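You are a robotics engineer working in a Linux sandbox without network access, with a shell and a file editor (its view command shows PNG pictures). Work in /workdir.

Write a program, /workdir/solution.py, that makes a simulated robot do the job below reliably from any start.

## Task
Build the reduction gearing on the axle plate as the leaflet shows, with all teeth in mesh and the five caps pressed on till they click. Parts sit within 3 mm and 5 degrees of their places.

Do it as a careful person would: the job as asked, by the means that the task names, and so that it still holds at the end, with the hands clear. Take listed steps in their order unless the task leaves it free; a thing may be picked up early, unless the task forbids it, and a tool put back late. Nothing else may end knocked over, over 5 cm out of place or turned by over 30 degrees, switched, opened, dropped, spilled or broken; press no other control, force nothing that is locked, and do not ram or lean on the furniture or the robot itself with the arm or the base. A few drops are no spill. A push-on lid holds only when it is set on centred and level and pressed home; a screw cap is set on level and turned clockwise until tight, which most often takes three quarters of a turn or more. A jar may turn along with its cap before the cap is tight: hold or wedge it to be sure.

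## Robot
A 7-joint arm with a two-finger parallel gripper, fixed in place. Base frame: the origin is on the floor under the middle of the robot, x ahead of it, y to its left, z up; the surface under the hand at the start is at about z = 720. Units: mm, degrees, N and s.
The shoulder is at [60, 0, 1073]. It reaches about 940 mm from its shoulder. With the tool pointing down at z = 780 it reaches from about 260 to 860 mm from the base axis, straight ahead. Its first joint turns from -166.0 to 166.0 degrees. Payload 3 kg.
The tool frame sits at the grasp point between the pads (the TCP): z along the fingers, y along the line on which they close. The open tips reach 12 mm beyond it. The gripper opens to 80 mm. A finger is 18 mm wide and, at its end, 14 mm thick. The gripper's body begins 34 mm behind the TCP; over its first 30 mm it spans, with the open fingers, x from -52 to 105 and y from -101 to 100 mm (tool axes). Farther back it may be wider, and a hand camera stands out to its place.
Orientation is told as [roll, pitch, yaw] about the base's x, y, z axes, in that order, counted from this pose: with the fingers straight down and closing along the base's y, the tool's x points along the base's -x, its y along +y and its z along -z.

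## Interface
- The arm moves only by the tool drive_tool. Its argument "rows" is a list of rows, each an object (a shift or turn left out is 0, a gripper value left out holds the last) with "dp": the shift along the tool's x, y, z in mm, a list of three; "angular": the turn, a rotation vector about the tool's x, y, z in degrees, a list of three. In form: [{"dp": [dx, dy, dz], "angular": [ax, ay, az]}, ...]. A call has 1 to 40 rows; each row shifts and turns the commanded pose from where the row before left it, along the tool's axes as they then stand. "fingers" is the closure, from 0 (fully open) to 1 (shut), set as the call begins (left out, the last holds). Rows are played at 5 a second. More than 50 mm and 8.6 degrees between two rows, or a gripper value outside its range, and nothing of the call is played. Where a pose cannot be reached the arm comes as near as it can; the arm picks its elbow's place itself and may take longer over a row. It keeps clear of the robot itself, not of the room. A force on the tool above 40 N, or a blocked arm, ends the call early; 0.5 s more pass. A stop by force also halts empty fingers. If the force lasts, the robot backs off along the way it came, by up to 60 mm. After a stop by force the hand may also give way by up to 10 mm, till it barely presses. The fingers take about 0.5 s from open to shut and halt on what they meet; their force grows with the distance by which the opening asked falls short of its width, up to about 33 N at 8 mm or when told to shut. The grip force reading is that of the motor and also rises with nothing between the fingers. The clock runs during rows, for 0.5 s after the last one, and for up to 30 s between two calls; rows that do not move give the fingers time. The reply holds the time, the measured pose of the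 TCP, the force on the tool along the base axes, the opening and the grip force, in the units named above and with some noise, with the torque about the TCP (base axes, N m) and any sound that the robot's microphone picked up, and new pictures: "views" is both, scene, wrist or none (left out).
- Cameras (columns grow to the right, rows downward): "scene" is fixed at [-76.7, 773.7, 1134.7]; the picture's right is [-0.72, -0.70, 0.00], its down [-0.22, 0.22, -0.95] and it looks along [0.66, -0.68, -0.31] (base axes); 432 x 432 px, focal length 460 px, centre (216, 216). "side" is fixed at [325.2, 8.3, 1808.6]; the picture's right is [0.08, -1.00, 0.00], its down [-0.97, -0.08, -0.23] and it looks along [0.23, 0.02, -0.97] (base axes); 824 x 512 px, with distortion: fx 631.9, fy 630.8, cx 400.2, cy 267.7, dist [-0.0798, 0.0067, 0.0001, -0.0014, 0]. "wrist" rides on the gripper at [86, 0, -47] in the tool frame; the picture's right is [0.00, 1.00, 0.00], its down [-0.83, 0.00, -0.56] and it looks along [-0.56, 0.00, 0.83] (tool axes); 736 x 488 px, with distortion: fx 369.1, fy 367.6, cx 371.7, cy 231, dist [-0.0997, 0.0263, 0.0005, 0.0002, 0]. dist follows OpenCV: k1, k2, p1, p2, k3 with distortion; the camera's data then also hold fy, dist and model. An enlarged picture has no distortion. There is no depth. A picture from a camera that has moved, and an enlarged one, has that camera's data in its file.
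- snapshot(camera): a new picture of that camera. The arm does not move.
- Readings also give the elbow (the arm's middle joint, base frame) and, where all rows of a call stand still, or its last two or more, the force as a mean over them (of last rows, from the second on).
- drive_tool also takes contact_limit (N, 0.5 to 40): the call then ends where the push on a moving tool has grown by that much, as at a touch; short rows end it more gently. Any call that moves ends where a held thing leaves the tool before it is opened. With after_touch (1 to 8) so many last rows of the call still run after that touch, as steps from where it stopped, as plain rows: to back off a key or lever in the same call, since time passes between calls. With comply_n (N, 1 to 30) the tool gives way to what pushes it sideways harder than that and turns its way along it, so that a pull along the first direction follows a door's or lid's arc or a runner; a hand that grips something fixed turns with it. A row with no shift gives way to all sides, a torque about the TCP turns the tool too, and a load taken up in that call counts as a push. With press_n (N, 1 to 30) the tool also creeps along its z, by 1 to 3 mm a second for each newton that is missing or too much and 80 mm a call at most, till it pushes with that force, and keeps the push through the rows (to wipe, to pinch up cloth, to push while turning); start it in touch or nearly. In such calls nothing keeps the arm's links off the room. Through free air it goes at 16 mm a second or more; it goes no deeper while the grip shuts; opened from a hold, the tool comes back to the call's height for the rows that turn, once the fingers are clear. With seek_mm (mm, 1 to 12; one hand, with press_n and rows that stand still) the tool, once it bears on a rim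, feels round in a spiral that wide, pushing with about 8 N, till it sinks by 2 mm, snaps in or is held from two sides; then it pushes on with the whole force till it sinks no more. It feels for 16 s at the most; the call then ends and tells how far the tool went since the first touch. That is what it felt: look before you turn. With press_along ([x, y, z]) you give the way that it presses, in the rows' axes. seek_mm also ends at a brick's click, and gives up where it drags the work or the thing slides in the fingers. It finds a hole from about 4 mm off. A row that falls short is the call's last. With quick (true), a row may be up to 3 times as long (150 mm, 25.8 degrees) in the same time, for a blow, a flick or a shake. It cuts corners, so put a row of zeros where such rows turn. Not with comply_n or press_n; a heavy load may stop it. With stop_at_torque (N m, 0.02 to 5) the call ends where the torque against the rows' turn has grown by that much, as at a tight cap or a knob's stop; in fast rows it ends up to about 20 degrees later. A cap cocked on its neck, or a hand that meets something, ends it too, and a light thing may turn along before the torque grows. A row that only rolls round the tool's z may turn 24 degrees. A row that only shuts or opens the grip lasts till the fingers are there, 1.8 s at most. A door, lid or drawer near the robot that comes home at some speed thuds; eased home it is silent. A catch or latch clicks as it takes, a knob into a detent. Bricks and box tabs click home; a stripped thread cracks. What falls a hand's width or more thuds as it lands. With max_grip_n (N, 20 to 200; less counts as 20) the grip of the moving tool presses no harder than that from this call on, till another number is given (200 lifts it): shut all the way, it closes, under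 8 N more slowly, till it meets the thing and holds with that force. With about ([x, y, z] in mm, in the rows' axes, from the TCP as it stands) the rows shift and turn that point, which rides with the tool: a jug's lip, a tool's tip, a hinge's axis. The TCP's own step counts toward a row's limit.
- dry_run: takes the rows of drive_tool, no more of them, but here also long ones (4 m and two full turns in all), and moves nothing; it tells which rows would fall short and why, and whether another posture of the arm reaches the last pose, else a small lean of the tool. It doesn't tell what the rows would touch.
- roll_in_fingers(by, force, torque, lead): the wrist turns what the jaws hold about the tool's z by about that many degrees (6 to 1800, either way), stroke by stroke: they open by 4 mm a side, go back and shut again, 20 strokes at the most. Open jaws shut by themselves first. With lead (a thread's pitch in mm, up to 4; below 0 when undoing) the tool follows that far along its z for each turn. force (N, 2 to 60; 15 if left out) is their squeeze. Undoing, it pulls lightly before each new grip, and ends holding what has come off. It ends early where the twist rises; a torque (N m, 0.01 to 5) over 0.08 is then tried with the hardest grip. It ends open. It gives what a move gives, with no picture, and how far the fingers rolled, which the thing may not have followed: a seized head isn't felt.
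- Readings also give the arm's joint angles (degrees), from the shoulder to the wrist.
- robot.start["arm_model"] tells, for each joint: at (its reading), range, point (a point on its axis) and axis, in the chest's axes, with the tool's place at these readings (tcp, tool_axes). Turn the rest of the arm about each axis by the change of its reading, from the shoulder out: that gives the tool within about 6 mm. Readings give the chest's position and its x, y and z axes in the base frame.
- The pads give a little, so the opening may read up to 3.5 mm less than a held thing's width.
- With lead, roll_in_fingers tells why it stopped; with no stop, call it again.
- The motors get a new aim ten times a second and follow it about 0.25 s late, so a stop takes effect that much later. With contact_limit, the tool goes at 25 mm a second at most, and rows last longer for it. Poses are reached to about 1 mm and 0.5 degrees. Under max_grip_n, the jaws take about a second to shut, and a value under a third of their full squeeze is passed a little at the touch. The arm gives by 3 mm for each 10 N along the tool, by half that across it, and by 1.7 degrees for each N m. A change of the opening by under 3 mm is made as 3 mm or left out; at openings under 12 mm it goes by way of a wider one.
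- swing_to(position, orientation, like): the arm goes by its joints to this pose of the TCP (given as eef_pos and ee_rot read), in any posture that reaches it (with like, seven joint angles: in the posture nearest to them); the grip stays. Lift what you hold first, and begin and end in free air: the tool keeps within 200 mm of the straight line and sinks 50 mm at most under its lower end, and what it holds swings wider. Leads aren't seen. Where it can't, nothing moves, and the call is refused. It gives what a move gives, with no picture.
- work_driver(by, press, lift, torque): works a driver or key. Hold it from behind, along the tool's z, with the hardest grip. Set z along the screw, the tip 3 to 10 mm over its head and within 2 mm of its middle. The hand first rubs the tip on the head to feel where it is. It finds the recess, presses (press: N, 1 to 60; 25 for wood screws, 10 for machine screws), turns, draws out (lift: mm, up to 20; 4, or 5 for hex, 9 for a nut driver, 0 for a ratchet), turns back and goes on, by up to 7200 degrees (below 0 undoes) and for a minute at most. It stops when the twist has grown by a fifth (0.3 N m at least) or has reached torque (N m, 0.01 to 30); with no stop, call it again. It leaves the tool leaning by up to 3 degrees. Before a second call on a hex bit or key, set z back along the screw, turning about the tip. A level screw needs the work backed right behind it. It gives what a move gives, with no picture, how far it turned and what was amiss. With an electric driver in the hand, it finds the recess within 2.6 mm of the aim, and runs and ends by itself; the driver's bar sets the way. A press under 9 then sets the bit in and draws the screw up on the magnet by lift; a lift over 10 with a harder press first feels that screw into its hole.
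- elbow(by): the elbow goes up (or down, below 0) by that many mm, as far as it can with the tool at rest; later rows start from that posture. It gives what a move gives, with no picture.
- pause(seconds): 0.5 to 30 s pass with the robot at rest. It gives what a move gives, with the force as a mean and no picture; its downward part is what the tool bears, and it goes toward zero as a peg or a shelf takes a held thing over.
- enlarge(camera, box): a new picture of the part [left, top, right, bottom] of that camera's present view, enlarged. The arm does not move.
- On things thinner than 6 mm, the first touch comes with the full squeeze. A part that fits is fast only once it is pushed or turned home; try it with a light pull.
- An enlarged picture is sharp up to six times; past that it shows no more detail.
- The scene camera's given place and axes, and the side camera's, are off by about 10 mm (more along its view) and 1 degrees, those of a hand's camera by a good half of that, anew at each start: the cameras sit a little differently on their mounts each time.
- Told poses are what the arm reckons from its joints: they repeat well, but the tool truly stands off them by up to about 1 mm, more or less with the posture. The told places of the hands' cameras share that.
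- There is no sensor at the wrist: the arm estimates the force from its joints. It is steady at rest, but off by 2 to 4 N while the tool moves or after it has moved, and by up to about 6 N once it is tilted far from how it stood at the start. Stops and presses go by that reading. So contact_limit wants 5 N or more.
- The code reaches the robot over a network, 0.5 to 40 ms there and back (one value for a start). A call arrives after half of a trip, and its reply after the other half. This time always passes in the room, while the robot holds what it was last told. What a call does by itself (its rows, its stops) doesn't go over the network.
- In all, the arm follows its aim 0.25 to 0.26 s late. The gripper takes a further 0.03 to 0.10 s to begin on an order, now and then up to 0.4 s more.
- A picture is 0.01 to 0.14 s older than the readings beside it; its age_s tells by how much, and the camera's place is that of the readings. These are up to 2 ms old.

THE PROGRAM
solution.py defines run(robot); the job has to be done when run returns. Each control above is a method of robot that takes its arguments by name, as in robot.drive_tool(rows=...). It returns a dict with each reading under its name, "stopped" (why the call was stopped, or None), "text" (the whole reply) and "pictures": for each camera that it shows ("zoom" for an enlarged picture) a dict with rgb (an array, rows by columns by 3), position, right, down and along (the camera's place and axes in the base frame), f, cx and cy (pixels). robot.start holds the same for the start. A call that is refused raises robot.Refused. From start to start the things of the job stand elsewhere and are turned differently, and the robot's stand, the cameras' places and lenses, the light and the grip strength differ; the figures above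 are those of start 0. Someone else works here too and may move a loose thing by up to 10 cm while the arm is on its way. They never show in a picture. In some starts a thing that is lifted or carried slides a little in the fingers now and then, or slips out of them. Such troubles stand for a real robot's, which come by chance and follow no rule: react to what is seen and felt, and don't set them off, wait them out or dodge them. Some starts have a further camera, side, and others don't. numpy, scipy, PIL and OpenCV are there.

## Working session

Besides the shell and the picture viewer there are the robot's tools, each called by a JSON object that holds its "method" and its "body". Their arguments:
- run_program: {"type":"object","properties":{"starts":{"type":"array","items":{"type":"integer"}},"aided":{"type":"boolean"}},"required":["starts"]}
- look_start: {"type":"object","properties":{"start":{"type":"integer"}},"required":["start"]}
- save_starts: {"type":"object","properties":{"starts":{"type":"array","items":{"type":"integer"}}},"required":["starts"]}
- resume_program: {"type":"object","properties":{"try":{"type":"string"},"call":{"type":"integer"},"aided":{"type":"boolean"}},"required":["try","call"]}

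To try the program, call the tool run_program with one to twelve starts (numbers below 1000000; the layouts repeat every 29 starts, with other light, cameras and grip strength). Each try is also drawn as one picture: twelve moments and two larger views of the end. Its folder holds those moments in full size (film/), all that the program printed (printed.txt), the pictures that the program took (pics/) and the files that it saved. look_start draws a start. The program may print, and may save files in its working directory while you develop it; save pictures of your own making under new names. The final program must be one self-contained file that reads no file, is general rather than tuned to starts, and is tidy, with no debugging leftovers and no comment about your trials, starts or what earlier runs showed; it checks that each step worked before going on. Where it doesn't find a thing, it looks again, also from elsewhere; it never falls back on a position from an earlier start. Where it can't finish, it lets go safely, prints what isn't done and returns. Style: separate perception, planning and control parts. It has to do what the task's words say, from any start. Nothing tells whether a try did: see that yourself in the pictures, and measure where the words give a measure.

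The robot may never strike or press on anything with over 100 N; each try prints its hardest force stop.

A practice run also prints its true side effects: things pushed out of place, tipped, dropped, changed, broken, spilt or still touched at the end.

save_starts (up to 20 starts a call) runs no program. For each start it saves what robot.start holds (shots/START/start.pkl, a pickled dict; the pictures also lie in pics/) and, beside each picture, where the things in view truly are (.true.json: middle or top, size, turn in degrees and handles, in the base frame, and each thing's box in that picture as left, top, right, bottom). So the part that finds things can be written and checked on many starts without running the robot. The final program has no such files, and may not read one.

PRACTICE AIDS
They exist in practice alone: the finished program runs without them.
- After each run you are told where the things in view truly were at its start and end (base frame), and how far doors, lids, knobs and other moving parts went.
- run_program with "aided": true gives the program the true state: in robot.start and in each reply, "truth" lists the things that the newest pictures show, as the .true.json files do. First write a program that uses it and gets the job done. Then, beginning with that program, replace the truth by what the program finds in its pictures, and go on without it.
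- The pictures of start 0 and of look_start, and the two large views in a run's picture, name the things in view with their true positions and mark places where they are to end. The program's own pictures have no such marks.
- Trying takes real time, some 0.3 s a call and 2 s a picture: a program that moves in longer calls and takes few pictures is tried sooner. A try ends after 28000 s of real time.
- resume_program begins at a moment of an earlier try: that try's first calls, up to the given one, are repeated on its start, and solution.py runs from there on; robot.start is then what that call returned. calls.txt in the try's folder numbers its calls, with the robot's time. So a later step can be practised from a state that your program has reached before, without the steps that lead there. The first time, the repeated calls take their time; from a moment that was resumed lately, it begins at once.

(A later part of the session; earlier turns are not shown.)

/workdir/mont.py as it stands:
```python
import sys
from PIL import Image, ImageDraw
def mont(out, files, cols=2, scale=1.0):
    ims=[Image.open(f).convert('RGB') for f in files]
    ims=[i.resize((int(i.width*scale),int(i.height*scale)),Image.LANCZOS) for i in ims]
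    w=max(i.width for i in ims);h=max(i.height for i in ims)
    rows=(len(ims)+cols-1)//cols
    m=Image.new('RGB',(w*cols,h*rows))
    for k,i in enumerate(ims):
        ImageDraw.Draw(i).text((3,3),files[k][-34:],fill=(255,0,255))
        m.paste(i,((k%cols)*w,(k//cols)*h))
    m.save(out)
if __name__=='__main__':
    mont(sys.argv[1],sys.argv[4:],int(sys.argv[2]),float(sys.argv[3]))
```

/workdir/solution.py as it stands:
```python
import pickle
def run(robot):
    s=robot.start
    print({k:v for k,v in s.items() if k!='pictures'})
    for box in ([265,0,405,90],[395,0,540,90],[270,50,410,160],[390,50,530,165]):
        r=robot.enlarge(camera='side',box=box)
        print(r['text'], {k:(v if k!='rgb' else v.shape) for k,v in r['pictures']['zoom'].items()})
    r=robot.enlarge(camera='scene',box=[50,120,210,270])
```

View /workdir/pics/a.png

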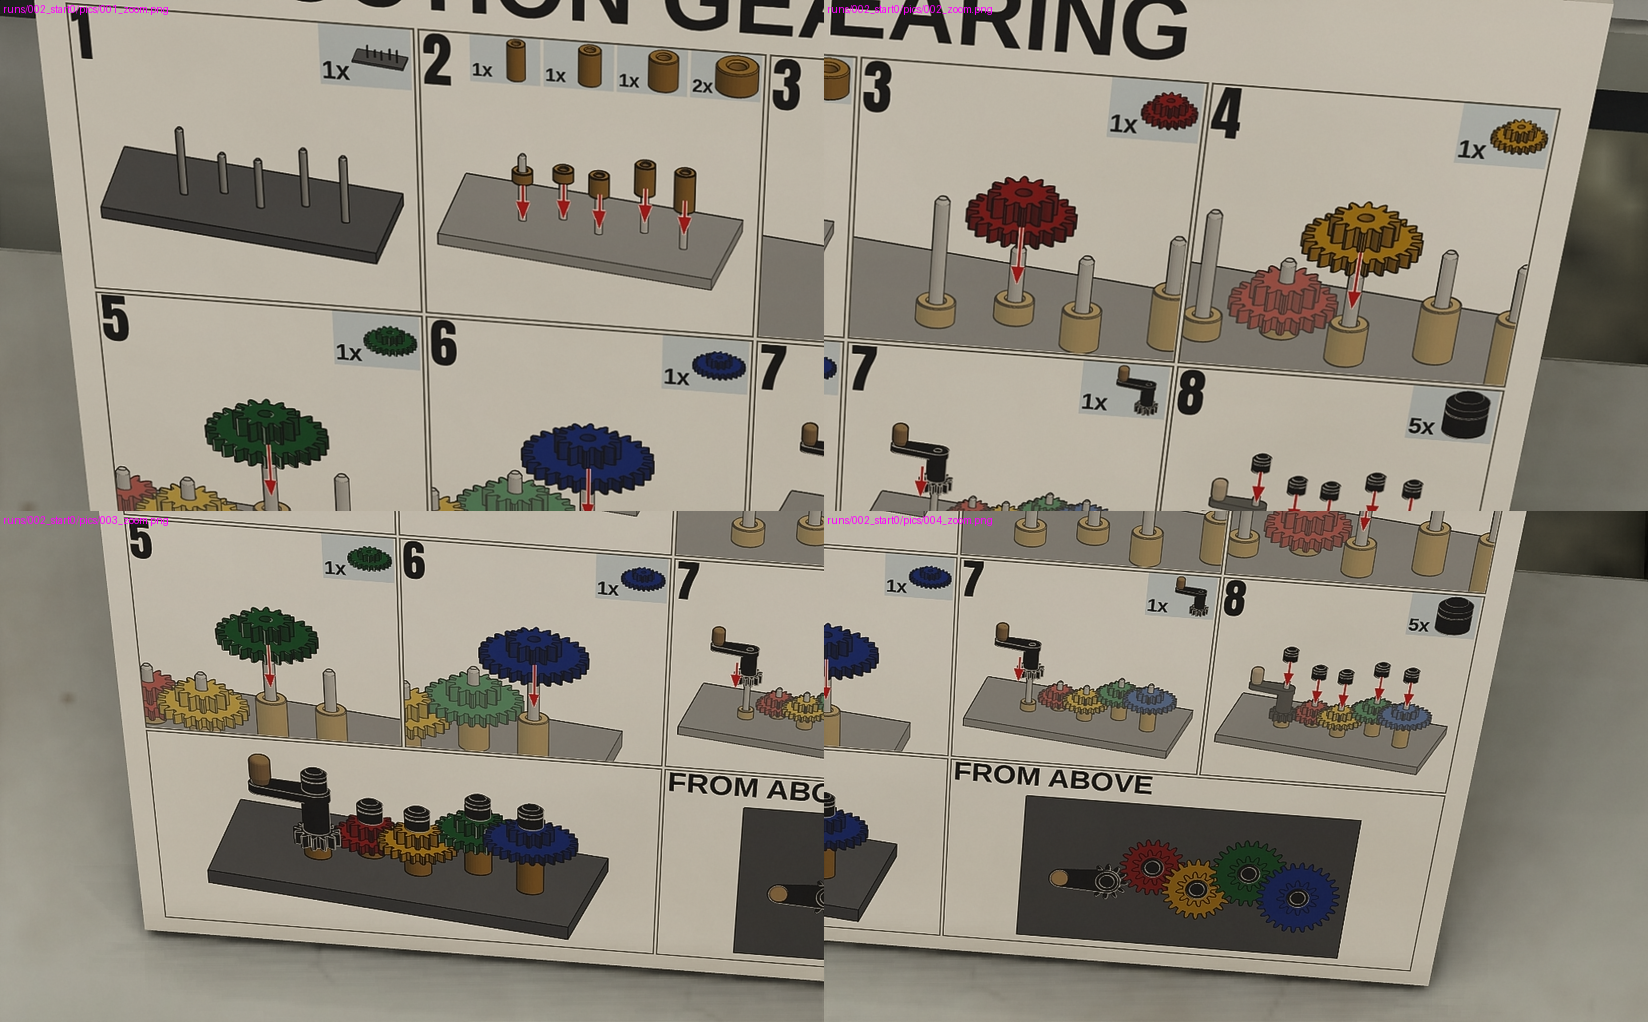

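View /workdir/pics/b.png

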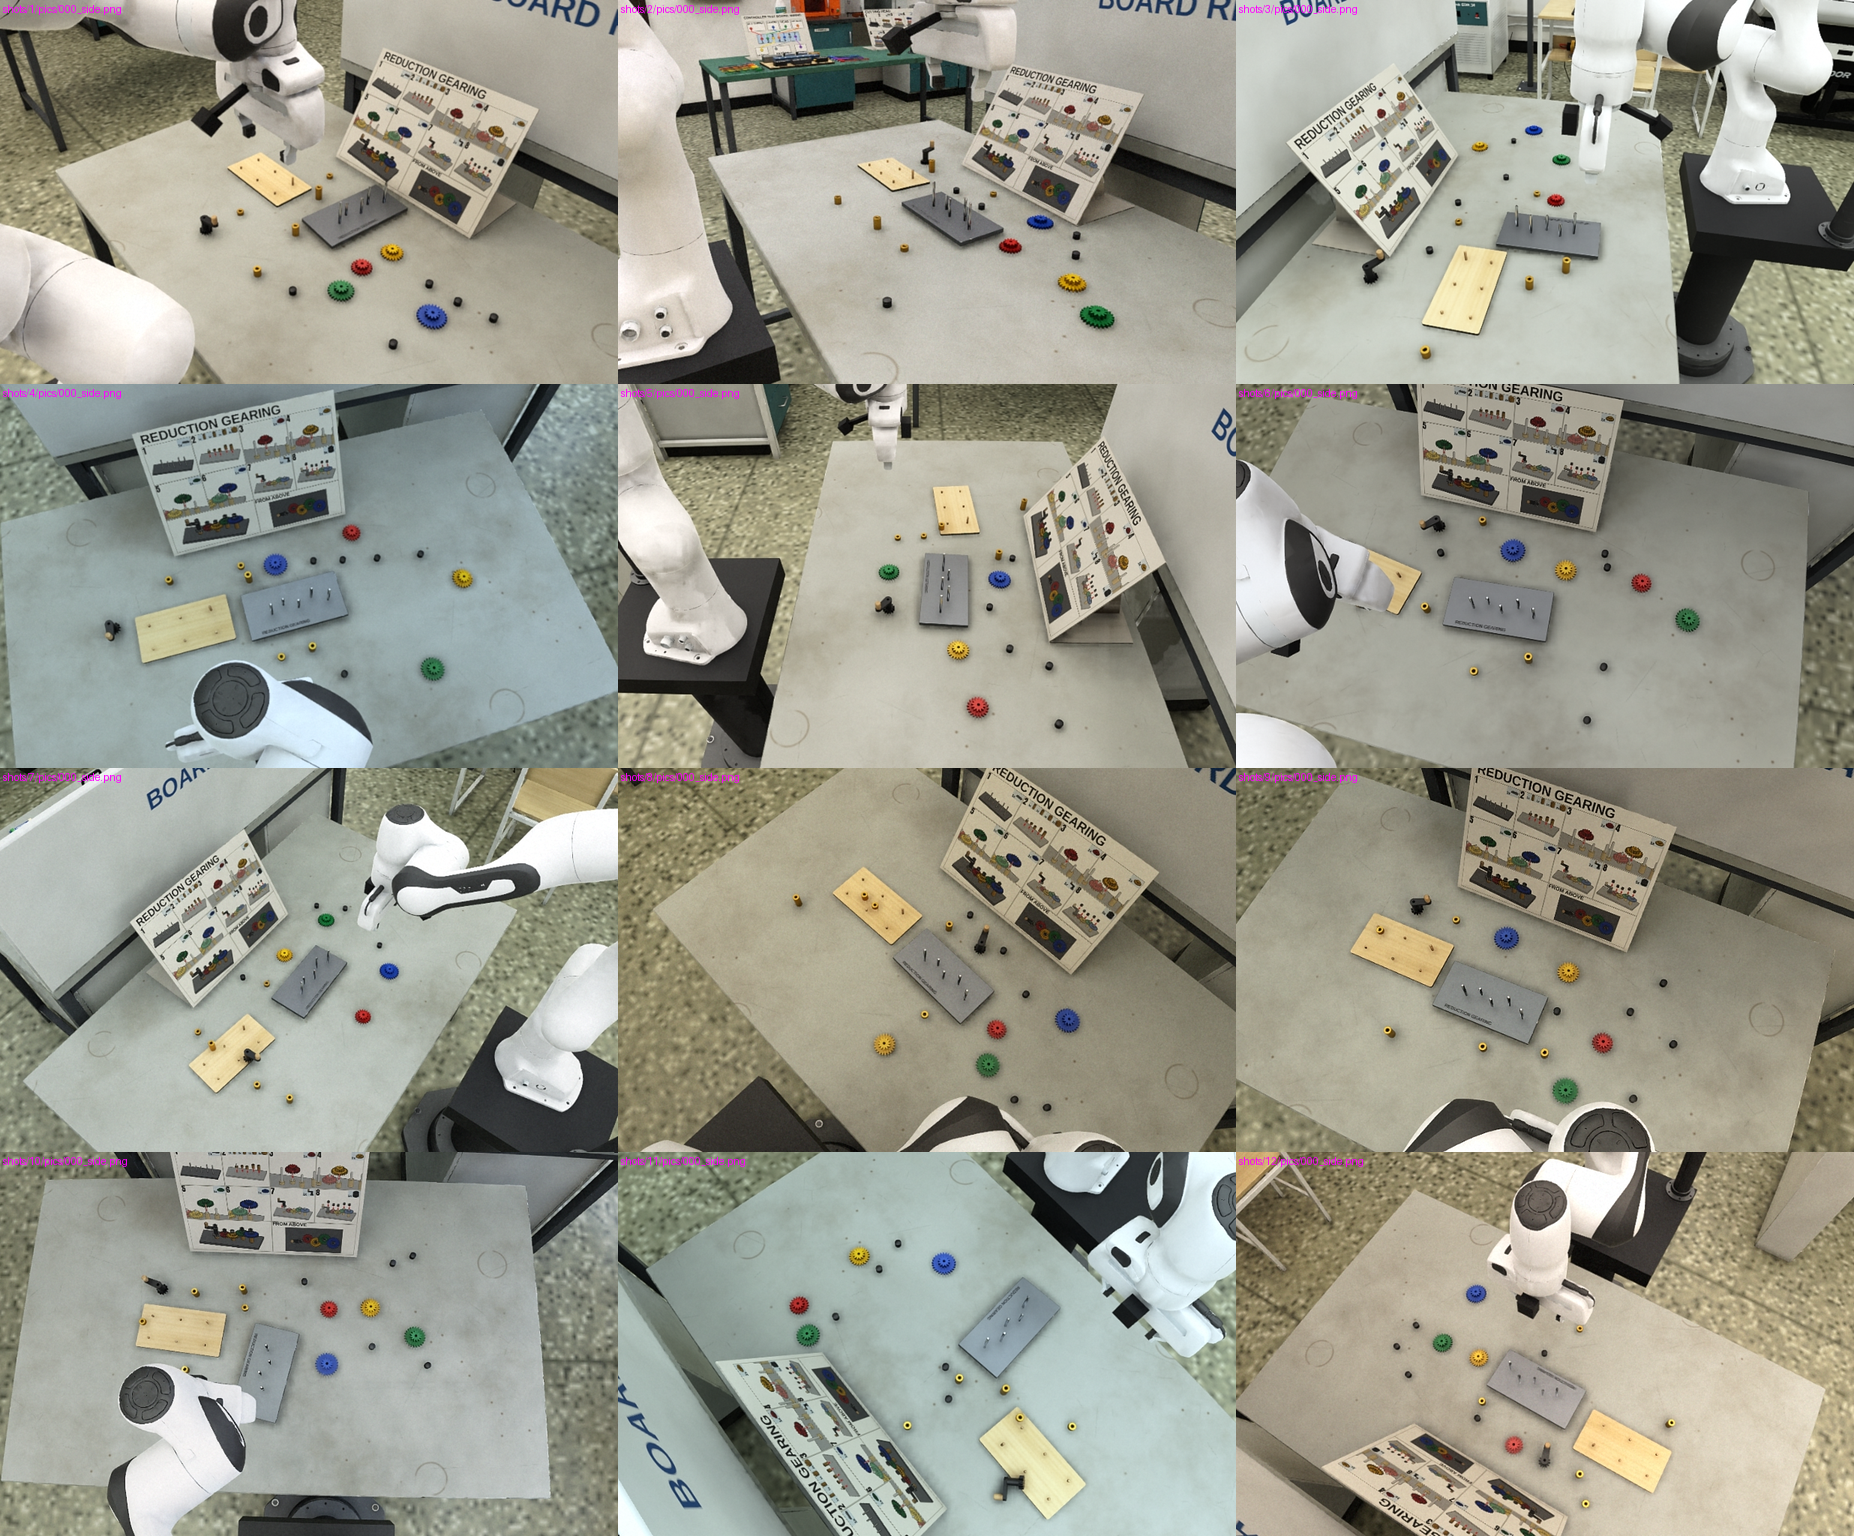

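```bash
cd /workdir; cat > tab.py <<'E'
import json,pickle,glob,sys
import numpy as np
for s in range(15):
    st=pickle.load(open(f'shots/{s}/start.pkl','rb'))
    th={}
    for f in glob.glob(f'shots/{s}/pics/*.true.json'):
        for t in json.load(open(f))['things']:
            th[(t['name'],tuple(t['centre']))]=t
    w=st['pictures']['wrist']
    print(s,st['eef_pos'],st['ee_rot'],list(st['pictures']),len(th),w['rgb'].shape,w['f'],w['dist'][:2],np.round(w['position']-st['eef_pos'],1),w['along'])
    print('   ',' | '.join('%s %d,%d,%d y%d%s'%(t['name'][:7].replace('axle ','').strip(),*t['centre'][:2],t['foot_top_z'][0],t['yaw'],' T%d'%t['tilt'] if t['tilt'] else '') for k,t in sorted(th.items())))
    if s==0: sz={t['name']:t['size'] for t in th.values()}
    for t in th.values():
        if t['size']!=sz[t['name']]: print('SIZE',t)
E
python3 tab.py
```

```text
0 [402.0, 389.3, 1038.7] [0.0, 0.0, 0.0] ['scene', 'wrist', 'side'] 16 (488, 736, 3) 369.1 [-0.0997  0.0263] [-85.6  -0.2  46.9] [ 5.618e-01 -4.000e-04 -8.273e-01]
    ca 535,126,720 y49 | ca 563,163,720 y-93 | ca 701,-54,720 y-43 | ca 707,-128,720 y36 | ca 760,87,720 y95 | pl 517,14,720 y168 | blue ge 690,133,720 y33 | extra l 712,257,720 y126 | green g 669,-278,720 y-170 | hand cr 473,458,720 y-24 | long sp 732,316,720 y-176 | medium 399,217,720 y-32 | red gea 655,-162,720 y102 | short s 457,301,720 y34 | short s 799,397,720 y0 | yellow 540,-154,720 y-30
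1 [392.4, 129.4, 1071.1] [0.0, 0.0, 0.1] ['scene', 'wrist', 'side'] 16 (488, 736, 3) 369.1 [-0.0997  0.0263] [-85.1  -0.4  47.1] [ 0.5602 -0.     -0.8284]
    ca 429,124,720 y-42 | ca 484,-82,720 y102 | ca 641,-35,720 y76 | ca 646,-99,720 y-69 | ca 664,-166,720 y52 | pl 680,205,720 y-5 | blue ge 584,-87,720 y92 | extra l 662,310,720 y144 | green g 502,67,720 y-118 | hand cr 401,371,720 y104 | long sp 540,248,720 y68 | medium 407,206,720 y-155 | red gea 576,84,720 y94 | short s 489,383,720 y122 | short s 739,355,720 y7 | yellow 654,73,720 y15
2 [463.3, -107.3, 1058.7] [0.0, 0.0, -0.1] ['scene', 'wrist', 'side'] 16 (488, 736, 3) 369.1 [-0.0997  0.0263] [-85.8  -0.3  46.8] [ 5.630e-01  1.000e-04 -8.265e-01]
    ca 350,-100,720 y161 | ca 695,112,720 y166 | ca 697,215,720 y-143 | ca 717,-149,720 y52 | ca 776,-95,720 y-105 | pl 605,104,720 y-88 | blue ge 758,-9,720 y168 | extra l 719,363,720 y50 | green g 612,-295,720 y169 | hand cr 750,433,720 y-156 | long sp 453,146,720 y-79 | medium 429,302,720 y50 | red gea 636,-57,720 y-162 | short s 458,39,720 y101 | short s 762,155,720 y-69 | yellow 647,-208,720 y-131
3 [404.3, 387.6, 1007.0] [0.0, 0.0, 0.0] ['scene', 'wrist', 'side'] 16 (488, 736, 3) 369.1 [-0.0997  0.0263] [-85.9  -0.3  46.9] [ 0.5623  0.0025 -0.8269]
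    ca 403,-5,720 y73 | ca 637,75,720 y126 | ca 663,-117,720 y-112 | ca 726,204,720 y-128 | ca 731,375,720 y124 | pl 486,275,720 y1 | blue ge 617,-200,720 y-117 | extra l 437,371,720 y-153 | green g 506,-45,720 y131 | hand cr 811,461,720 y58 | long sp 501,427,720 y16 | medium 642,609,720 y0 | red gea 493,146,720 y-180 | short s 544,130,720 y-127 | short s 701,273,720 y-19 | yellow 754,-67,720 y-30
4 [368.7, 334.1, 1047.7] [-0.1, 0.0, 0.1] ['scene', 'wrist', 'side'] 16 (488, 736, 3) 369.1 [-0.0997  0.0263] [-85.8  -0.4  47. ] [ 0.5618 -0.001  -0.8272]
    ca 476,143,720 y-160 | ca 697,-115,720 y-90 | ca 715,-13,720 y106 | ca 733,65,720 y-127 | ca 749,132,720 y52 | pl 654,205,720 y-90 | blue ge 765,218,720 y-85 | extra l 744,286,720 y54 | green g 434,-43,720 y130 | hand cr 699,604,720 y-1 | long sp 549,193,720 y20 | medium 789,463,720 y-33 | red gea 797,23,720 y-70 | short s 548,262,720 y101 | short s 782,296,720 y-16 | yellow 613,-189,720 y-23
5 [444.6, 339.4, 968.1] [0.0, 0.1, 0.1] ['scene', 'wrist', 'side'] 16 (488, 736, 3) 369.1 [-0.0997  0.0263] [-85.5  -0.6  47. ] [ 0.5615  0.0014 -0.8275]
    ca 679,71,720 y92 | ca 711,-43,720 y140 | ca 755,228,720 y105 | ca 784,-215,720 y101 | ca 789,-87,720 y-126 | pl 578,128,720 y-94 | blue ge 714,159,720 y-171 | extra l 816,432,720 y-139 | green g 440,184,720 y-30 | hand cr 436,59,720 y50 | long sp 720,234,720 y172 | medium 577,340,726 y-49 | red gea 630,-176,720 y-45 | short s 458,306,720 y60 | short s 528,312,720 y-166 | yellow 599,-44,720 y-147
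6 [461.5, 315.0, 1071.9] [0.0, 0.0, 0.1] ['scene', 'wrist', 'side'] 16 (488, 736, 3) 369.1 [-0.0997  0.0263] [-85.9  -0.6  46.9] [ 0.5612  0.0014 -0.8277]
    ca 422,-87,720 y-12 | ca 533,-97,720 y36 | ca 699,306,720 y80 | ca 752,-61,720 y-88 | ca 783,-50,720 y-4 | pl 602,143,720 y-86 | blue ge 744,151,720 y-130 | extra l 512,55,720 y130 | green g 674,-250,720 y5 | hand cr 754,340,720 y-42 | long sp 565,294,720 y-28 | medium 797,236,720 y171 | red gea 734,-141,720 y-98 | short s 461,157,720 y22 | short s 540,443,717 y77 T90 | yellow 724,25,720 y0
7 [507.4, 24.2, 1038.9] [0.2, 0.0, -0.4] ['scene', 'wrist', 'side'] 16 (488, 736, 3) 369.1 [-0.0997  0.0263] [-85.5   0.1  47.3] [ 0.5618 -0.001  -0.8273]
    ca 555,-109,720 y-106 | ca 695,-323,720 y133 | ca 716,-168,720 y90 | ca 795,-124,720 y98 | ca 809,218,720 y176 | pl 649,114,720 y-89 | blue ge 485,-48,720 y-146 | extra l 730,434,726 y154 | green g 739,-96,720 y-78 | hand cr 625,398,726 y4 | long sp 486,425,720 y-18 | medium 573,444,720 y175 | red gea 467,122,720 y-36 | short s 741,195,720 y154 | short s 795,422,720 y51 | yellow 762,85,720 y-144
8 [392.3, -259.4, 981.4] [0.0, 0.1, 0.1] ['scene', 'wrist', 'side'] 16 (488, 736, 3) 369.1 [-0.0997  0.0263] [-85.1  -0.3  46.6] [ 0.5612  0.0017 -0.8276]
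    ca 506,-197,720 y-111 | ca 541,-256,720 y-136 | ca 701,-65,720 y165 | ca 748,42,720 y24 | ca 764,162,720 y147 | pl 604,102,720 y-92 | blue ge 720,-171,720 y-180 | extra l 493,487,720 y-18 | green g 522,-109,720 y88 | hand cr 725,91,720 y-155 | long sp 702,175,720 y-138 | medium 617,379,726 y-146 | red gea 594,-71,720 y103 | short s 506,65,720 y-43 | short s 618,343,726 y-22 | yellow 398,81,720 y-14
9 [408.6, -206.1, 1048.9] [0.0, 0.0, 0.0] ['scene', 'wrist', 'side'] 16 (488, 736, 3) 369.1 [-0.0997  0.0263] [-85.7  -0.3  47.1] [ 5.624e-01 -6.000e-04 -8.268e-01]
    ca 569,-281,720 y102 | ca 675,-72,720 y154 | ca 706,-320,720 y-140 | ca 736,-214,720 y177 | ca 826,-258,720 y79 | pl 638,65,720 y-89 | blue ge 788,98,720 y-173 | extra l 491,224,720 y38 | green g 530,-152,720 y-104 | hand cr 778,307,720 y117 | long sp 581,-85,720 y142 | medium 543,36,720 y-55 | red gea 651,-184,720 y-6 | short s 688,365,726 y56 | short s 782,221,720 y-146 | yellow 767,-60,720 y-56
10 [391.2, 255.0, 984.5] [0.0, 0.0, 0.1] ['scene', 'wrist', 'side'] 16 (488, 736, 3) 369.1 [-0.0997  0.0263] [-85.5  -0.5  47.1] [ 5.631e-01 -3.000e-04 -8.264e-01]
    ca 526,-213,720 y-137 | ca 569,-81,720 y-143 | ca 729,85,720 y114 | ca 783,-134,720 y-49 | ca 804,-185,720 y173 | pl 501,171,720 y167 | blue ge 524,26,720 y-10 | extra l 702,233,720 y144 | green g 596,-185,720 y-110 | hand cr 708,450,720 y-111 | long sp 693,351,720 y-52 | medium 501,362,720 y38 | red gea 660,23,720 y3 | short s 617,477,726 y-164 | short s 659,228,720 y-73 | yellow 666,-78,720 y-30
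11 [422.8, 356.2, 1053.8] [0.0, 0.0, 0.0] ['scene', 'wrist', 'side'] 16 (488, 736, 3) 369.1 [-0.0997  0.0263] [-85.7  -0.2  46.7] [ 5.620e-01 -2.000e-04 -8.271e-01]
    ca 520,-112,720 y68 | ca 594,-88,720 y97 | ca 627,185,720 y48 | ca 668,242,720 y46 | ca 740,-57,720 y106 | pl 458,205,720 y7 | blue ge 470,-6,720 y-169 | extra l 566,304,720 y-122 | green g 813,-62,720 y-86 | hand cr 692,457,708 y-137 T110 | long sp 624,225,720 y-103 | medium 770,232,720 y-20 | red gea 788,-133,720 y88 | short s 507,451,720 y-108 | short s 580,367,726 y108 | yellow 608,-145,720 y8
12 [509.7, 62.8, 993.8] [0.0, 0.0, 0.1] ['scene', 'wrist', 'side'] 16 (488, 736, 3) 369.1 [-0.0997  0.0263] [-85.8  -0.5  47. ] [ 5.608e-01  2.000e-04 -8.280e-01]
    ca 500,72,720 y158 | ca 599,-259,720 y6 | ca 673,-268,720 y21 | ca 720,-196,720 y105 | ca 725,15,720 y130 | pl 590,100,720 y-90 | blue ge 440,-175,720 y-46 | extra l 720,288,720 y53 | green g 604,-171,720 y-144 | hand cr 722,201,720 y18 | long sp 509,422,720 y46 | medium 685,4,720 y-122 | red gea 736,124,720 y-17 | short s 394,118,720 y-15 | short s 768,331,720 y45 | yellow 592,-67,720 y64
13 [506.9, 237.3, 971.0] [0.0, 0.0, 0.0] ['scene', 'wrist', 'side'] 16 (488, 736, 3) 369.1 [-0.0997  0.0263] [-85.7  -0.1  47.2] [ 5.622e-01  4.000e-04 -8.270e-01]
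    ca 792,5,720 y-63 | ca 813,-211,720 y104 | ca 815,-288,720 y-13 | ca 848,82,720 y-15 | ca 854,-24,720 y-67 | pl 573,-54,720 y8 | blue ge 792,-67,720 y25 | extra l 669,402,720 y118 | green g 742,-267,720 y132 | hand cr 845,296,720 y82 | long sp 717,87,720 y-124 | medium 776,75,720 y58 | red gea 699,-393,720 y111 | short s 531,237,720 y-14 | short s 893,264,720 y-7 | yellow 618,-420,720 y-115
14 [391.7, -228.5, 1058.0] [0.0, 0.0, 0.0] ['scene', 'wrist', 'side'] 16 (488, 736, 3) 369.1 [-0.0997  0.0263] [-85.6  -0.5  47. ] [ 5.629e-01 -2.000e-04 -8.265e-01]
    ca 495,-44,720 y-172 | ca 517,55,720 y-161 | ca 577,-338,720 y-20 | ca 580,-208,720 y157 | ca 708,-233,720 y-157 | pl 600,-3,720 y-90 | blue ge 755,-6,720 y-23 | extra l 544,297,726 y-133 | green g 678,-162,720 y-88 | hand cr 801,290,720 y164 | long sp 481,47,720 y-88 | medium 411,178,720 y108 | red gea 766,-201,720 y73 | short s 717,62,720 y57 | short s 733,348,720 y105 | yellow 459,-259,720 y-170
```

```bash
cd /workdir; python3 mont.py pics/b.png 3 0.7 shots/{1,2,3,4,5,6,7,8,9,10,11,12}/pics/000_wrist.png
```

```text
(no output)
```

View /workdir/pics/b.png

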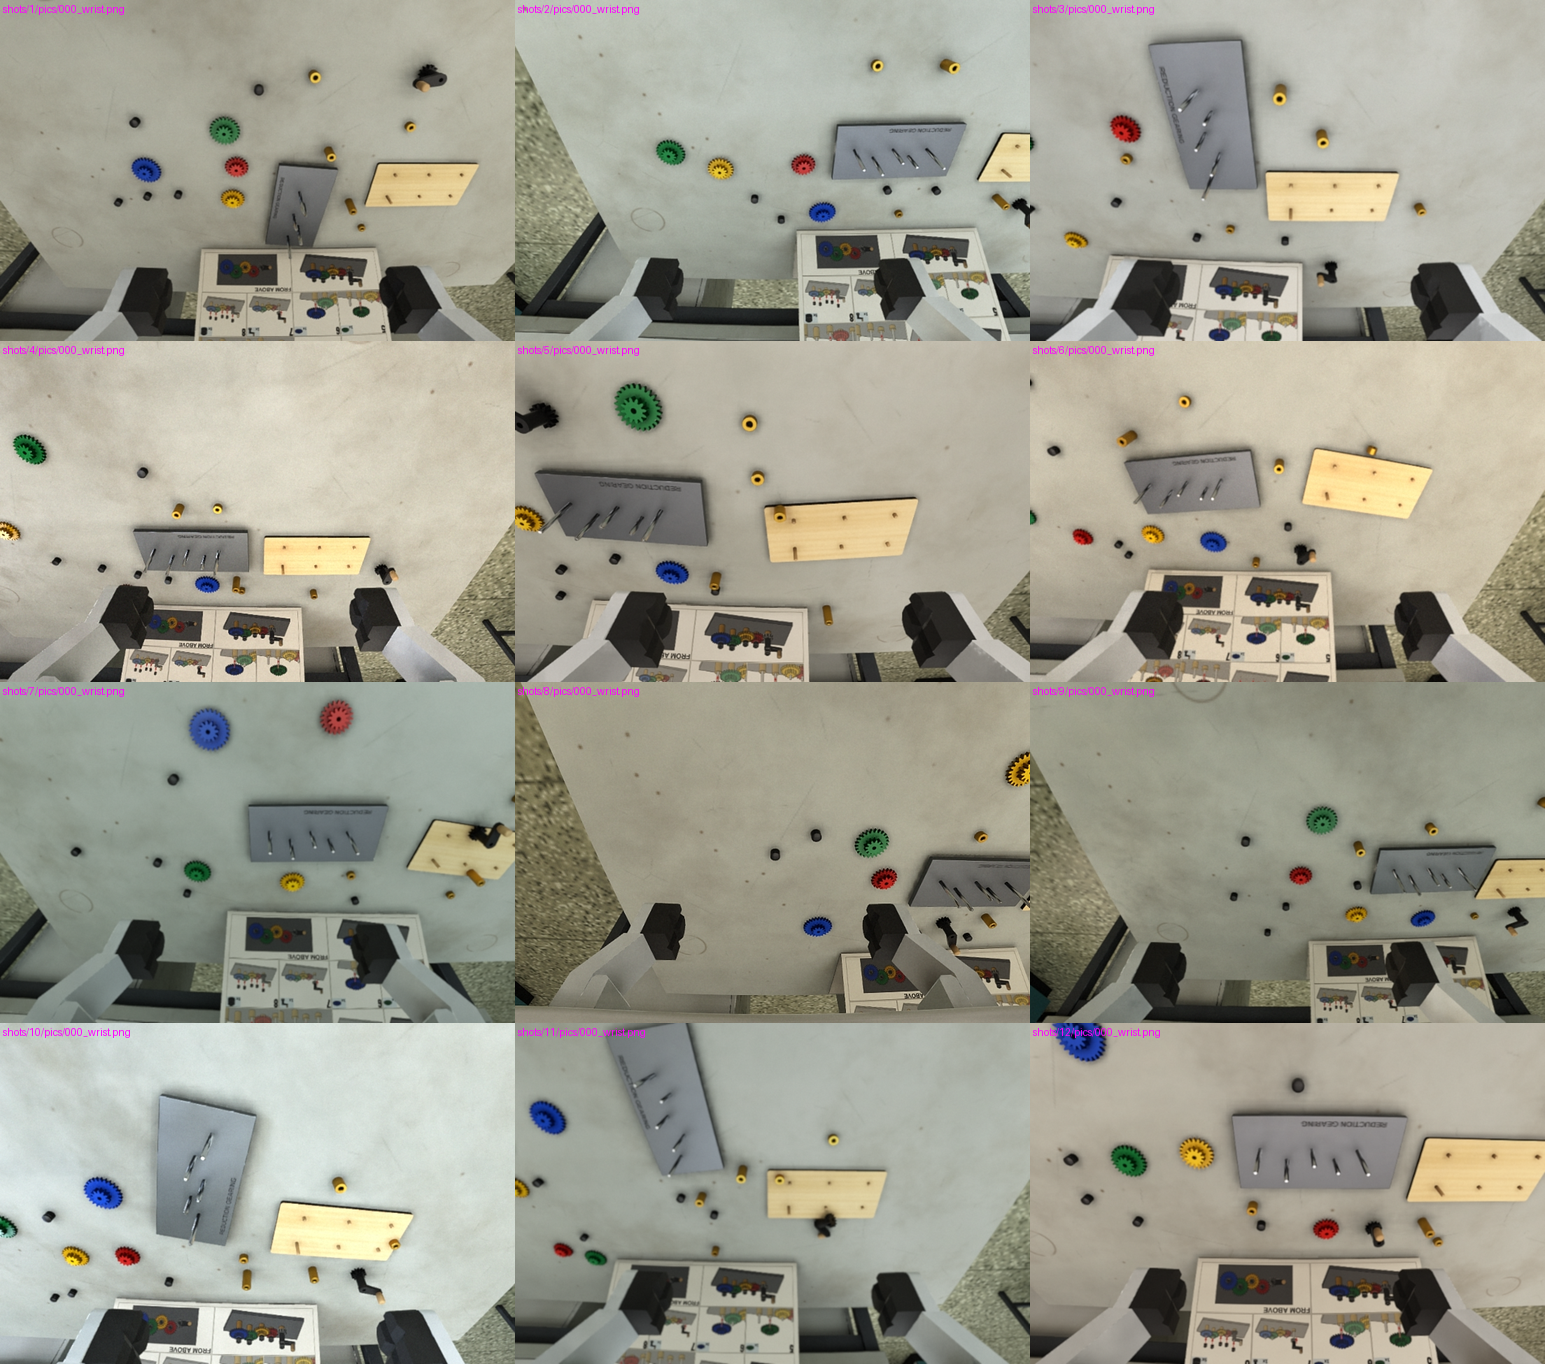

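```bash
cd /workdir; cat > tab2.py <<'E'
import json,pickle,glob,sys
import numpy as np
for s in range(15):
    st=pickle.load(open(f'shots/{s}/start.pkl','rb'))
    th={}
    for f in glob.glob(f'shots/{s}/pics/*.true.json'):
        for t in json.load(open(f))['things']:
            th[(t['name'],tuple(t['centre']))]=t
    m=st['arm_model']; sh=np.array(st['chest position'])+np.array(st['chest axes']).T@m['point'][0]
    d=sorted([(round(np.hypot(*(np.array(t['centre'])-sh)[:2])),t['name']) for t in th.values()])
    print(s,sh,st['chest axes'][0],d[0],d[-3:], np.round(st['pictures']['scene']['position']))
print(st.keys(), st['pictures']['wrist'].keys())
E
python3 tab2.py; python3 mont.py pics/b.png 4 1 shots/{1,2,3,6,8,11,13,14}/pics/000_scene.png
```

```text
0 [5.9900e+01 1.0000e-01 1.0729e+03] [1.0, 0.0, 0.0] (403, 'medium spacer') [(705, 'axle cap'), (743, 'long spacer'), (839, 'short spacer')] [ -77.  774. 1135.]
1 [ 6.0000e+01 -7.6000e-02  1.0732e+03] [1.0, 0.0004, 0.0] (389, 'axle cap') [(653, 'axle plate'), (677, 'extra long spacer'), (766, 'short spacer')] [ 334.  112. 1756.]
2 [  60.1    0.  1073. ] [1.0, 0.0, 0.0] (307, 'axle cap') [(722, 'axle cap'), (752, 'extra long spacer'), (815, 'hand crank')] [ 280.  830. 1341.]
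3 [  60.     0.  1072.9] [1.0, 0.0, 0.0] (343, 'axle cap') [(769, 'axle cap'), (842, 'medium spacer'), (881, 'hand crank')] [ 212. -592. 1241.]
4 [ 5.9800e+01 -7.6000e-02  1.0729e+03] [1.0, 0.0004, 0.0] (377, 'green gear') [(781, 'short spacer'), (864, 'medium spacer'), (879, 'hand crank')] [ 195. -478. 1416.]
5 [ 6.0000e+01 -2.0000e-01  1.0732e+03] [1.0, 0.0, 0.0] (381, 'hand crank') [(734, 'axle cap'), (755, 'axle cap'), (871, 'extra long spacer')] [ 195.  -71. 1737.]
6 [ 6.0100e+01 -7.6000e-02  1.0729e+03] [1.0, 0.0004, 0.0] (372, 'axle cap') [(725, 'axle cap'), (773, 'hand crank'), (774, 'medium spacer')] [ 338. -557. 1406.]
7 [  59.8    0.  1073.1] [1.0, 0.0, 0.0] (425, 'red gear') [(780, 'axle cap'), (798, 'extra long spacer'), (848, 'short spacer')] [ 367. -804. 1091.]
8 [6.0200e+01 1.2400e-01 1.0731e+03] [1.0, 0.0004, 0.0] (347, 'yellow gear') [(682, 'blue gear'), (689, 'axle cap'), (722, 'axle cap')] [  66. 1010. 1557.]
9 [  60.1    0.  1073. ] [1.0, 0.0, 0.0] (484, 'medium spacer') [(755, 'short spacer'), (781, 'hand crank'), (808, 'axle cap')] [ 426.  544. 1579.]
10 [6.0100e+01 2.4000e-02 1.0731e+03] [1.0, 0.0004, 0.0] (465, 'blue gear') [(735, 'axle cap'), (767, 'axle cap'), (789, 'hand crank')] [ -99. -457. 1156.]
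11 [6.000e+01 1.000e-01 1.073e+03] [1.0, 0.0, 0.0] (410, 'blue gear') [(747, 'medium spacer'), (756, 'green gear'), (780, 'hand crank')] [ 217.  -24. 1731.]
12 [6.0000e+01 2.4000e-02 1.0729e+03] [1.0, 0.0004, 0.0] (354, 'short spacer') [(692, 'hand crank'), (720, 'extra long spacer'), (782, 'short spacer')] [ 313. -546. 1454.]
13 [5.980e+01 1.000e-01 1.073e+03] [1.0, 0.0, 0.0] (516, 'axle plate') [(808, 'axle cap'), (839, 'hand crank'), (874, 'short spacer')] [ -80. -672. 1716.]
14 [6.000e+01 2.000e-01 1.073e+03] [1.0, 0.0, 0.0] (393, 'medium spacer') [(734, 'red gear'), (758, 'short spacer'), (796, 'hand crank')] [ -25.  836. 1666.]
dict_keys(['stopped', 'text', 'time_s', 'eef_pos', 'ee_rot', 'wrist_force', 'moment', 'grip_width', 'gripper_force', 'joint angles', 'elbow', 'chest position', 'chest axes', 'pictures', 'arm_model']) dict_keys(['position', 'right', 'down', 'along', 'f', 'cx', 'cy', 'fy', 'dist', 'model', 'age_s', 'rgb'])
```

View /workdir/pics/b.png

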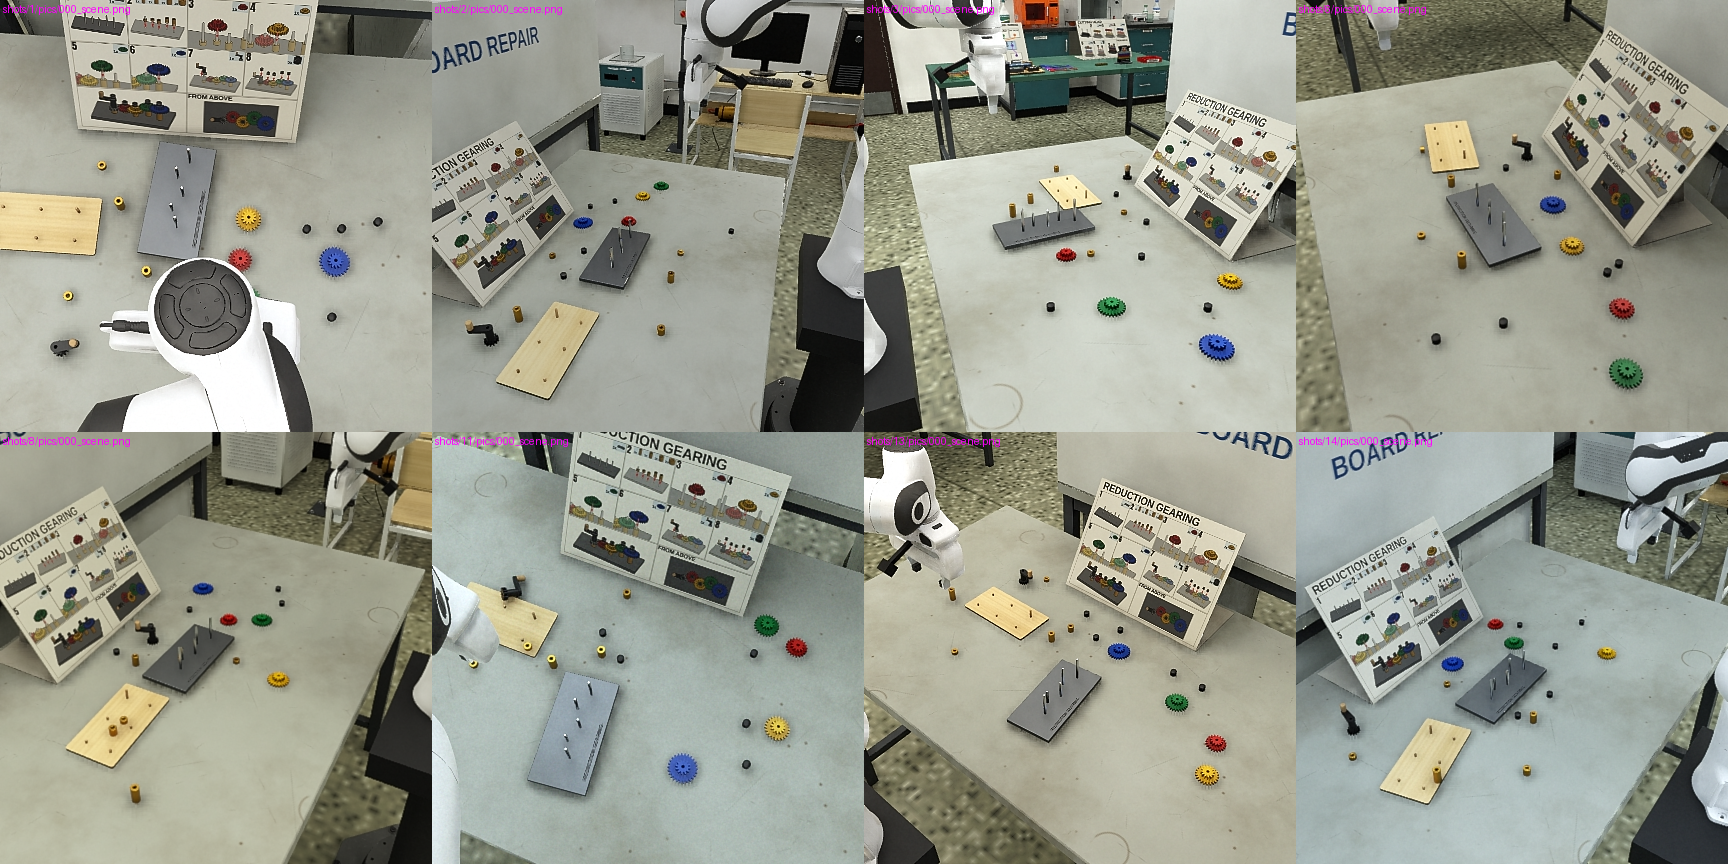

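```bash
cd /workdir; mkdir -p dev; cat > dev/base0.py <<'E'
import numpy as np, pickle, time, json
from scipy.spatial.transform import Rotation as Rot
R0=np.diag([-1.,1,-1])
def tool_R(yaw,lean=0,roll=0):
    return Rot.from_euler('z',yaw,degrees=True).as_matrix()@Rot.from_euler('y',-lean,degrees=True).as_matrix()@Rot.from_euler('x',roll,degrees=True).as_matrix()@R0
CAM=np.array([86,0,-47.]); ALONG=np.array([-.562,0,.827])
class Arm:
    def __init__(s,robot):
        s.r=robot; s.log=[]; s.take(robot.start)
    def take(s,r):
        s.last=r
        if 'eef_pos' in r:
            s.p=np.array(r['eef_pos'],float); s.R=Rot.from_euler('xyz',r['ee_rot'],degrees=True).as_matrix()@R0
        return r
    def rows(s,p,R,step=45,ang=8,p0=None,Ra=None):
        p0=s.p if p0 is None else p0; Ra=s.R if Ra is None else Ra
        rv=Rot.from_matrix(Ra.T@R).as_rotvec()
        n=int(max(1,np.ceil(np.linalg.norm(p-p0)/step),np.ceil(np.degrees(np.linalg.norm(rv))/ang)))
        out=[]
        for i in range(n):
            Ri=Ra@Rot.from_rotvec(rv*i/n).as_matrix()
            out.append({'dp':(Ri.T@(p-p0)/n).tolist(),'angular':np.degrees(rv/n).tolist()})
        return out
    def go(s,p,R=None,step=45,still=0,show=True,**k):
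        p=np.array(p,float); R=s.R if R is None else R
        r=s.take(s.r.drive_tool(rows=s.rows(p,R,step)+[{}]*still,**k))
        if show: print('go',p.round(1),'err',(s.p-p).round(2),np.degrees(Rot.from_matrix(s.R@R.T).as_rotvec()).round(2),'F',r['wrist_force'],'w',r['grip_width'],'t',r['time_s'],r['stopped'])
        return r
    def look(s,target,dist,yaw,lean=0,**k):
        R=tool_R(yaw,lean); p=np.array(target)-R@(CAM+dist*ALONG)
        return s.go(p,R,still=2,**k)
    def shot(s,tag,cam='wrist'):
        r=s.r.snapshot(camera=cam); s.keep(tag,r,cam); return r['pictures'][cam]
    def keep(s,tag,r,cam):
        s.log.append(dict(tag=tag,p=s.p,R=s.R,q=s.last.get('joint angles'),w=s.last.get('grip_width'),pic=r['pictures'][cam],truth=r.get('truth')))
    def zoom(s,tag,X,size,cam='wrist'):
        if cam=='wrist':
            c=s.p+s.R@CAM; A=np.array([s.R@[0,1,0],s.R@[-.827,0,-.562],s.R@ALONG]); f,cx,cy=369,371.7,231; asp=736/488
        else:
            d=s.r.start['pictures'][cam]; c=d['position'];A=np.array([d['right'],d['down'],d['along']]);f,cx,cy=d['f'],d['cx'],d['cy']; asp=d['rgb'].shape[1]/d['rgb'].shape[0]
        v=A@(np.array(X)-c); u=v[:2]/v[2]
        if cam=='wrist': r2=u@u; u=u*(1-.0997*r2+.0263*r2*r2)
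        u=u*f+[cx,cy]; h=size/2*f/v[2]
        r=s.r.enlarge(camera=cam,box=[int(round(x)) for x in (u[0]-h*asp,u[1]-h,u[0]+h*asp,u[1]+h)]); s.keep(tag,r,'zoom'); return r
    def save(s): pickle.dump(s.log,open('log.pkl','wb'))
E
cat > dev/e1.py <<'E'
def run(robot):
    a=Arm(robot); T={}
    for t in robot.start['truth']: T.setdefault(t['name'],t)
    try:
        # gripper profile from the scene camera
        sc=robot.start['pictures']['scene']; P=sc['position']+450*sc['along']+[0,0,110]
        for yaw in (44,-46):
            a.go(P,tool_R(yaw),still=2); a.zoom('grip',P+[0,0,60],280,'scene')
        r=a.zoom('grip',P+[0,0,10],120,'scene'); print(r.keys(), r['text'])
        a.go([400,300,950],tool_R(0))
        c=np.array(T['axle plate']['centre'])
        a.look(c,230,0,-20); a.shot('plate')
        for i in range(3):
            r=a.take(robot.drive_tool(rows=[{}])); print(r['eef_pos'],r['ee_rot'],r['wrist_force'])
        for i in range(5):
            r=a.take(robot.drive_tool(rows=[{'dp':[0,0.2,0]}])); print(r['eef_pos'],r['ee_rot'],r['wrist_force'])
        print(r['text'])
        a.look(c,200,78,0); a.shot('plate'); a.zoom('plate',c,120)
        a.look(c,200,0,0); a.shot('plate')
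        a.look(c,200,-90,0); a.shot('plate'); a.zoom('plate',c,120)
        for n,sz in (('yellow gear',70),('red gear',70),('green gear',70),('blue gear',70),('axle cap',40),('medium spacer',40),('hand crank',100)):
            c=np.array(T[n]['centre']); a.look(c,190,0,0); a.zoom(n,c,sz)
        a.look(c,190,70,0); a.zoom(n,c,sz)
        a.go(a.p,a.R,fingers=1,still=4); a.shot('shut'); a.zoom('shut',a.p,50)
    finally: a.save()
E
cat dev/base0.py dev/e1.py > solution.py
```

```text
(no output)
```

{"method": "run_program", "body": {"starts": [0], "aided": true}}

```text
start 0: the program crashed; ended at 2 s after 2 calls; force stops 0; side effects: none; picture: runs/003_start0/film.png
truly, at the start (base frame, mm): axle plate middle [517.0, 14.0, 756.0], turned 168.0 degrees; short spacer middle [457.0, 301.0, 725.0], turned 34.0 degrees; short spacer middle [799.0, 397.0, 725.0], turned 0.0 degrees; medium spacer middle [399.0, 217.0, 729.0], turned -32.0 degrees; long spacer middle [732.0, 316.0, 733.0], turned -176.0 degrees; extra long spacer middle [712.0, 257.0, 737.0], turned 126.0 degrees; hand crank middle [473.0, 458.0, 749.0], turned -24.0 degrees; red gear middle [655.0, -162.0, 727.0], turned 102.0 degrees; yellow gear middle [540.0, -154.0, 727.0], turned -30.0 degrees; green gear middle [669.0, -278.0, 727.0], turned -170.0 degrees; blue gear middle [690.0, 133.0, 727.0], turned 33.0 degrees; axle cap middle [563.0, 163.0, 727.0], turned -93.0 degrees; axle cap middle [760.0, 87.0, 727.0], turned 95.0 degrees; axle cap middle [707.0, -128.0, 727.0], turned 36.0 degrees; axle cap middle [701.0, -54.0, 727.0], turned -43.0 degrees; axle cap middle [535.0, 126.0, 727.0], turned 49.0 degrees
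truly, at the end (base frame, mm): axle plate middle [517.0, 14.0, 756.0], turned 168.0 degrees; short spacer middle [457.0, 301.0, 725.0], turned 34.0 degrees; short spacer middle [799.0, 397.0, 725.0], turned 0.0 degrees; medium spacer middle [399.0, 217.0, 729.0], turned -32.0 degrees; long spacer middle [732.0, 316.0, 733.0], turned -176.0 degrees; extra long spacer middle [712.0, 257.0, 737.0], turned 126.0 degrees; hand crank middle [473.0, 458.0, 749.0], turned -24.0 degrees; red gear middle [655.0, -162.0, 727.0], turned 102.0 degrees; yellow gear middle [540.0, -154.0, 727.0], turned -30.0 degrees; green gear middle [669.0, -278.0, 727.0], turned -170.0 degrees; blue gear middle [690.0, 133.0, 727.0], turned 33.0 degrees; axle cap middle [563.0, 163.0, 727.0], turned -93.0 degrees; axle cap middle [760.0, 87.0, 727.0], turned 95.0 degrees; axle cap middle [707.0, -128.0, 727.0], turned 36.0 degrees; axle cap middle [701.0, -54.0, 727.0], turned -43.0 degrees; axle cap middle [535.0, 126.0, 727.0], turned 49.0 degrees
go [ 221.4  466.7 1105.4] err [-0.08 -0.31 -0.18] [ 0.21 -0.07  0.2 ] F [-0.2, -1.2, -0.3] w 80.0 t 2.1 None
Traceback (most recent call last):
  File "solution.py", line 53, in run
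    a.go(P,tool_R(yaw),still=2); a.zoom('grip',P+[0,0,60],280,'scene')
                                 ~~~~~~^^^^^^^^^^^^^^^^^^^^^^^^^^^^^^^
  File "solution.py", line 44, in zoom
    r=s.r.enlarge(camera=cam,box=[int(round(x)) for x in (u[0]-h*asp,u[1]-h,u[0]+h*asp,u[1]+h)]); s.keep(tag,r,'zoom'); return r
Refused: -133 is not a number from 0 to 432
```

```bash
cd /workdir; python3 - <<'E'
s=open('dev/base0.py').read()
s=s.replace("box=[int(round(x)) for x in (u[0]-h*asp,u[1]-h,u[0]+h*asp,u[1]+h)]","box=[int(round(x)) for x in np.clip((u[0]-h*asp,u[1]-h,u[0]+h*asp,u[1]+h),0,s.r.start['pictures'][cam]['rgb'].shape[1::-1]*2)]")
open('dev/base0.py','w').write(s)
s=open('dev/e1.py').read()
s=s.replace("450*sc['along']+[0,0,110]","650*sc['along']+[0,0,80]")
open('dev/e1.py','w').write(s)
E
cat dev/base0.py dev/e1.py > solution.py
```

```text
(no output)
```

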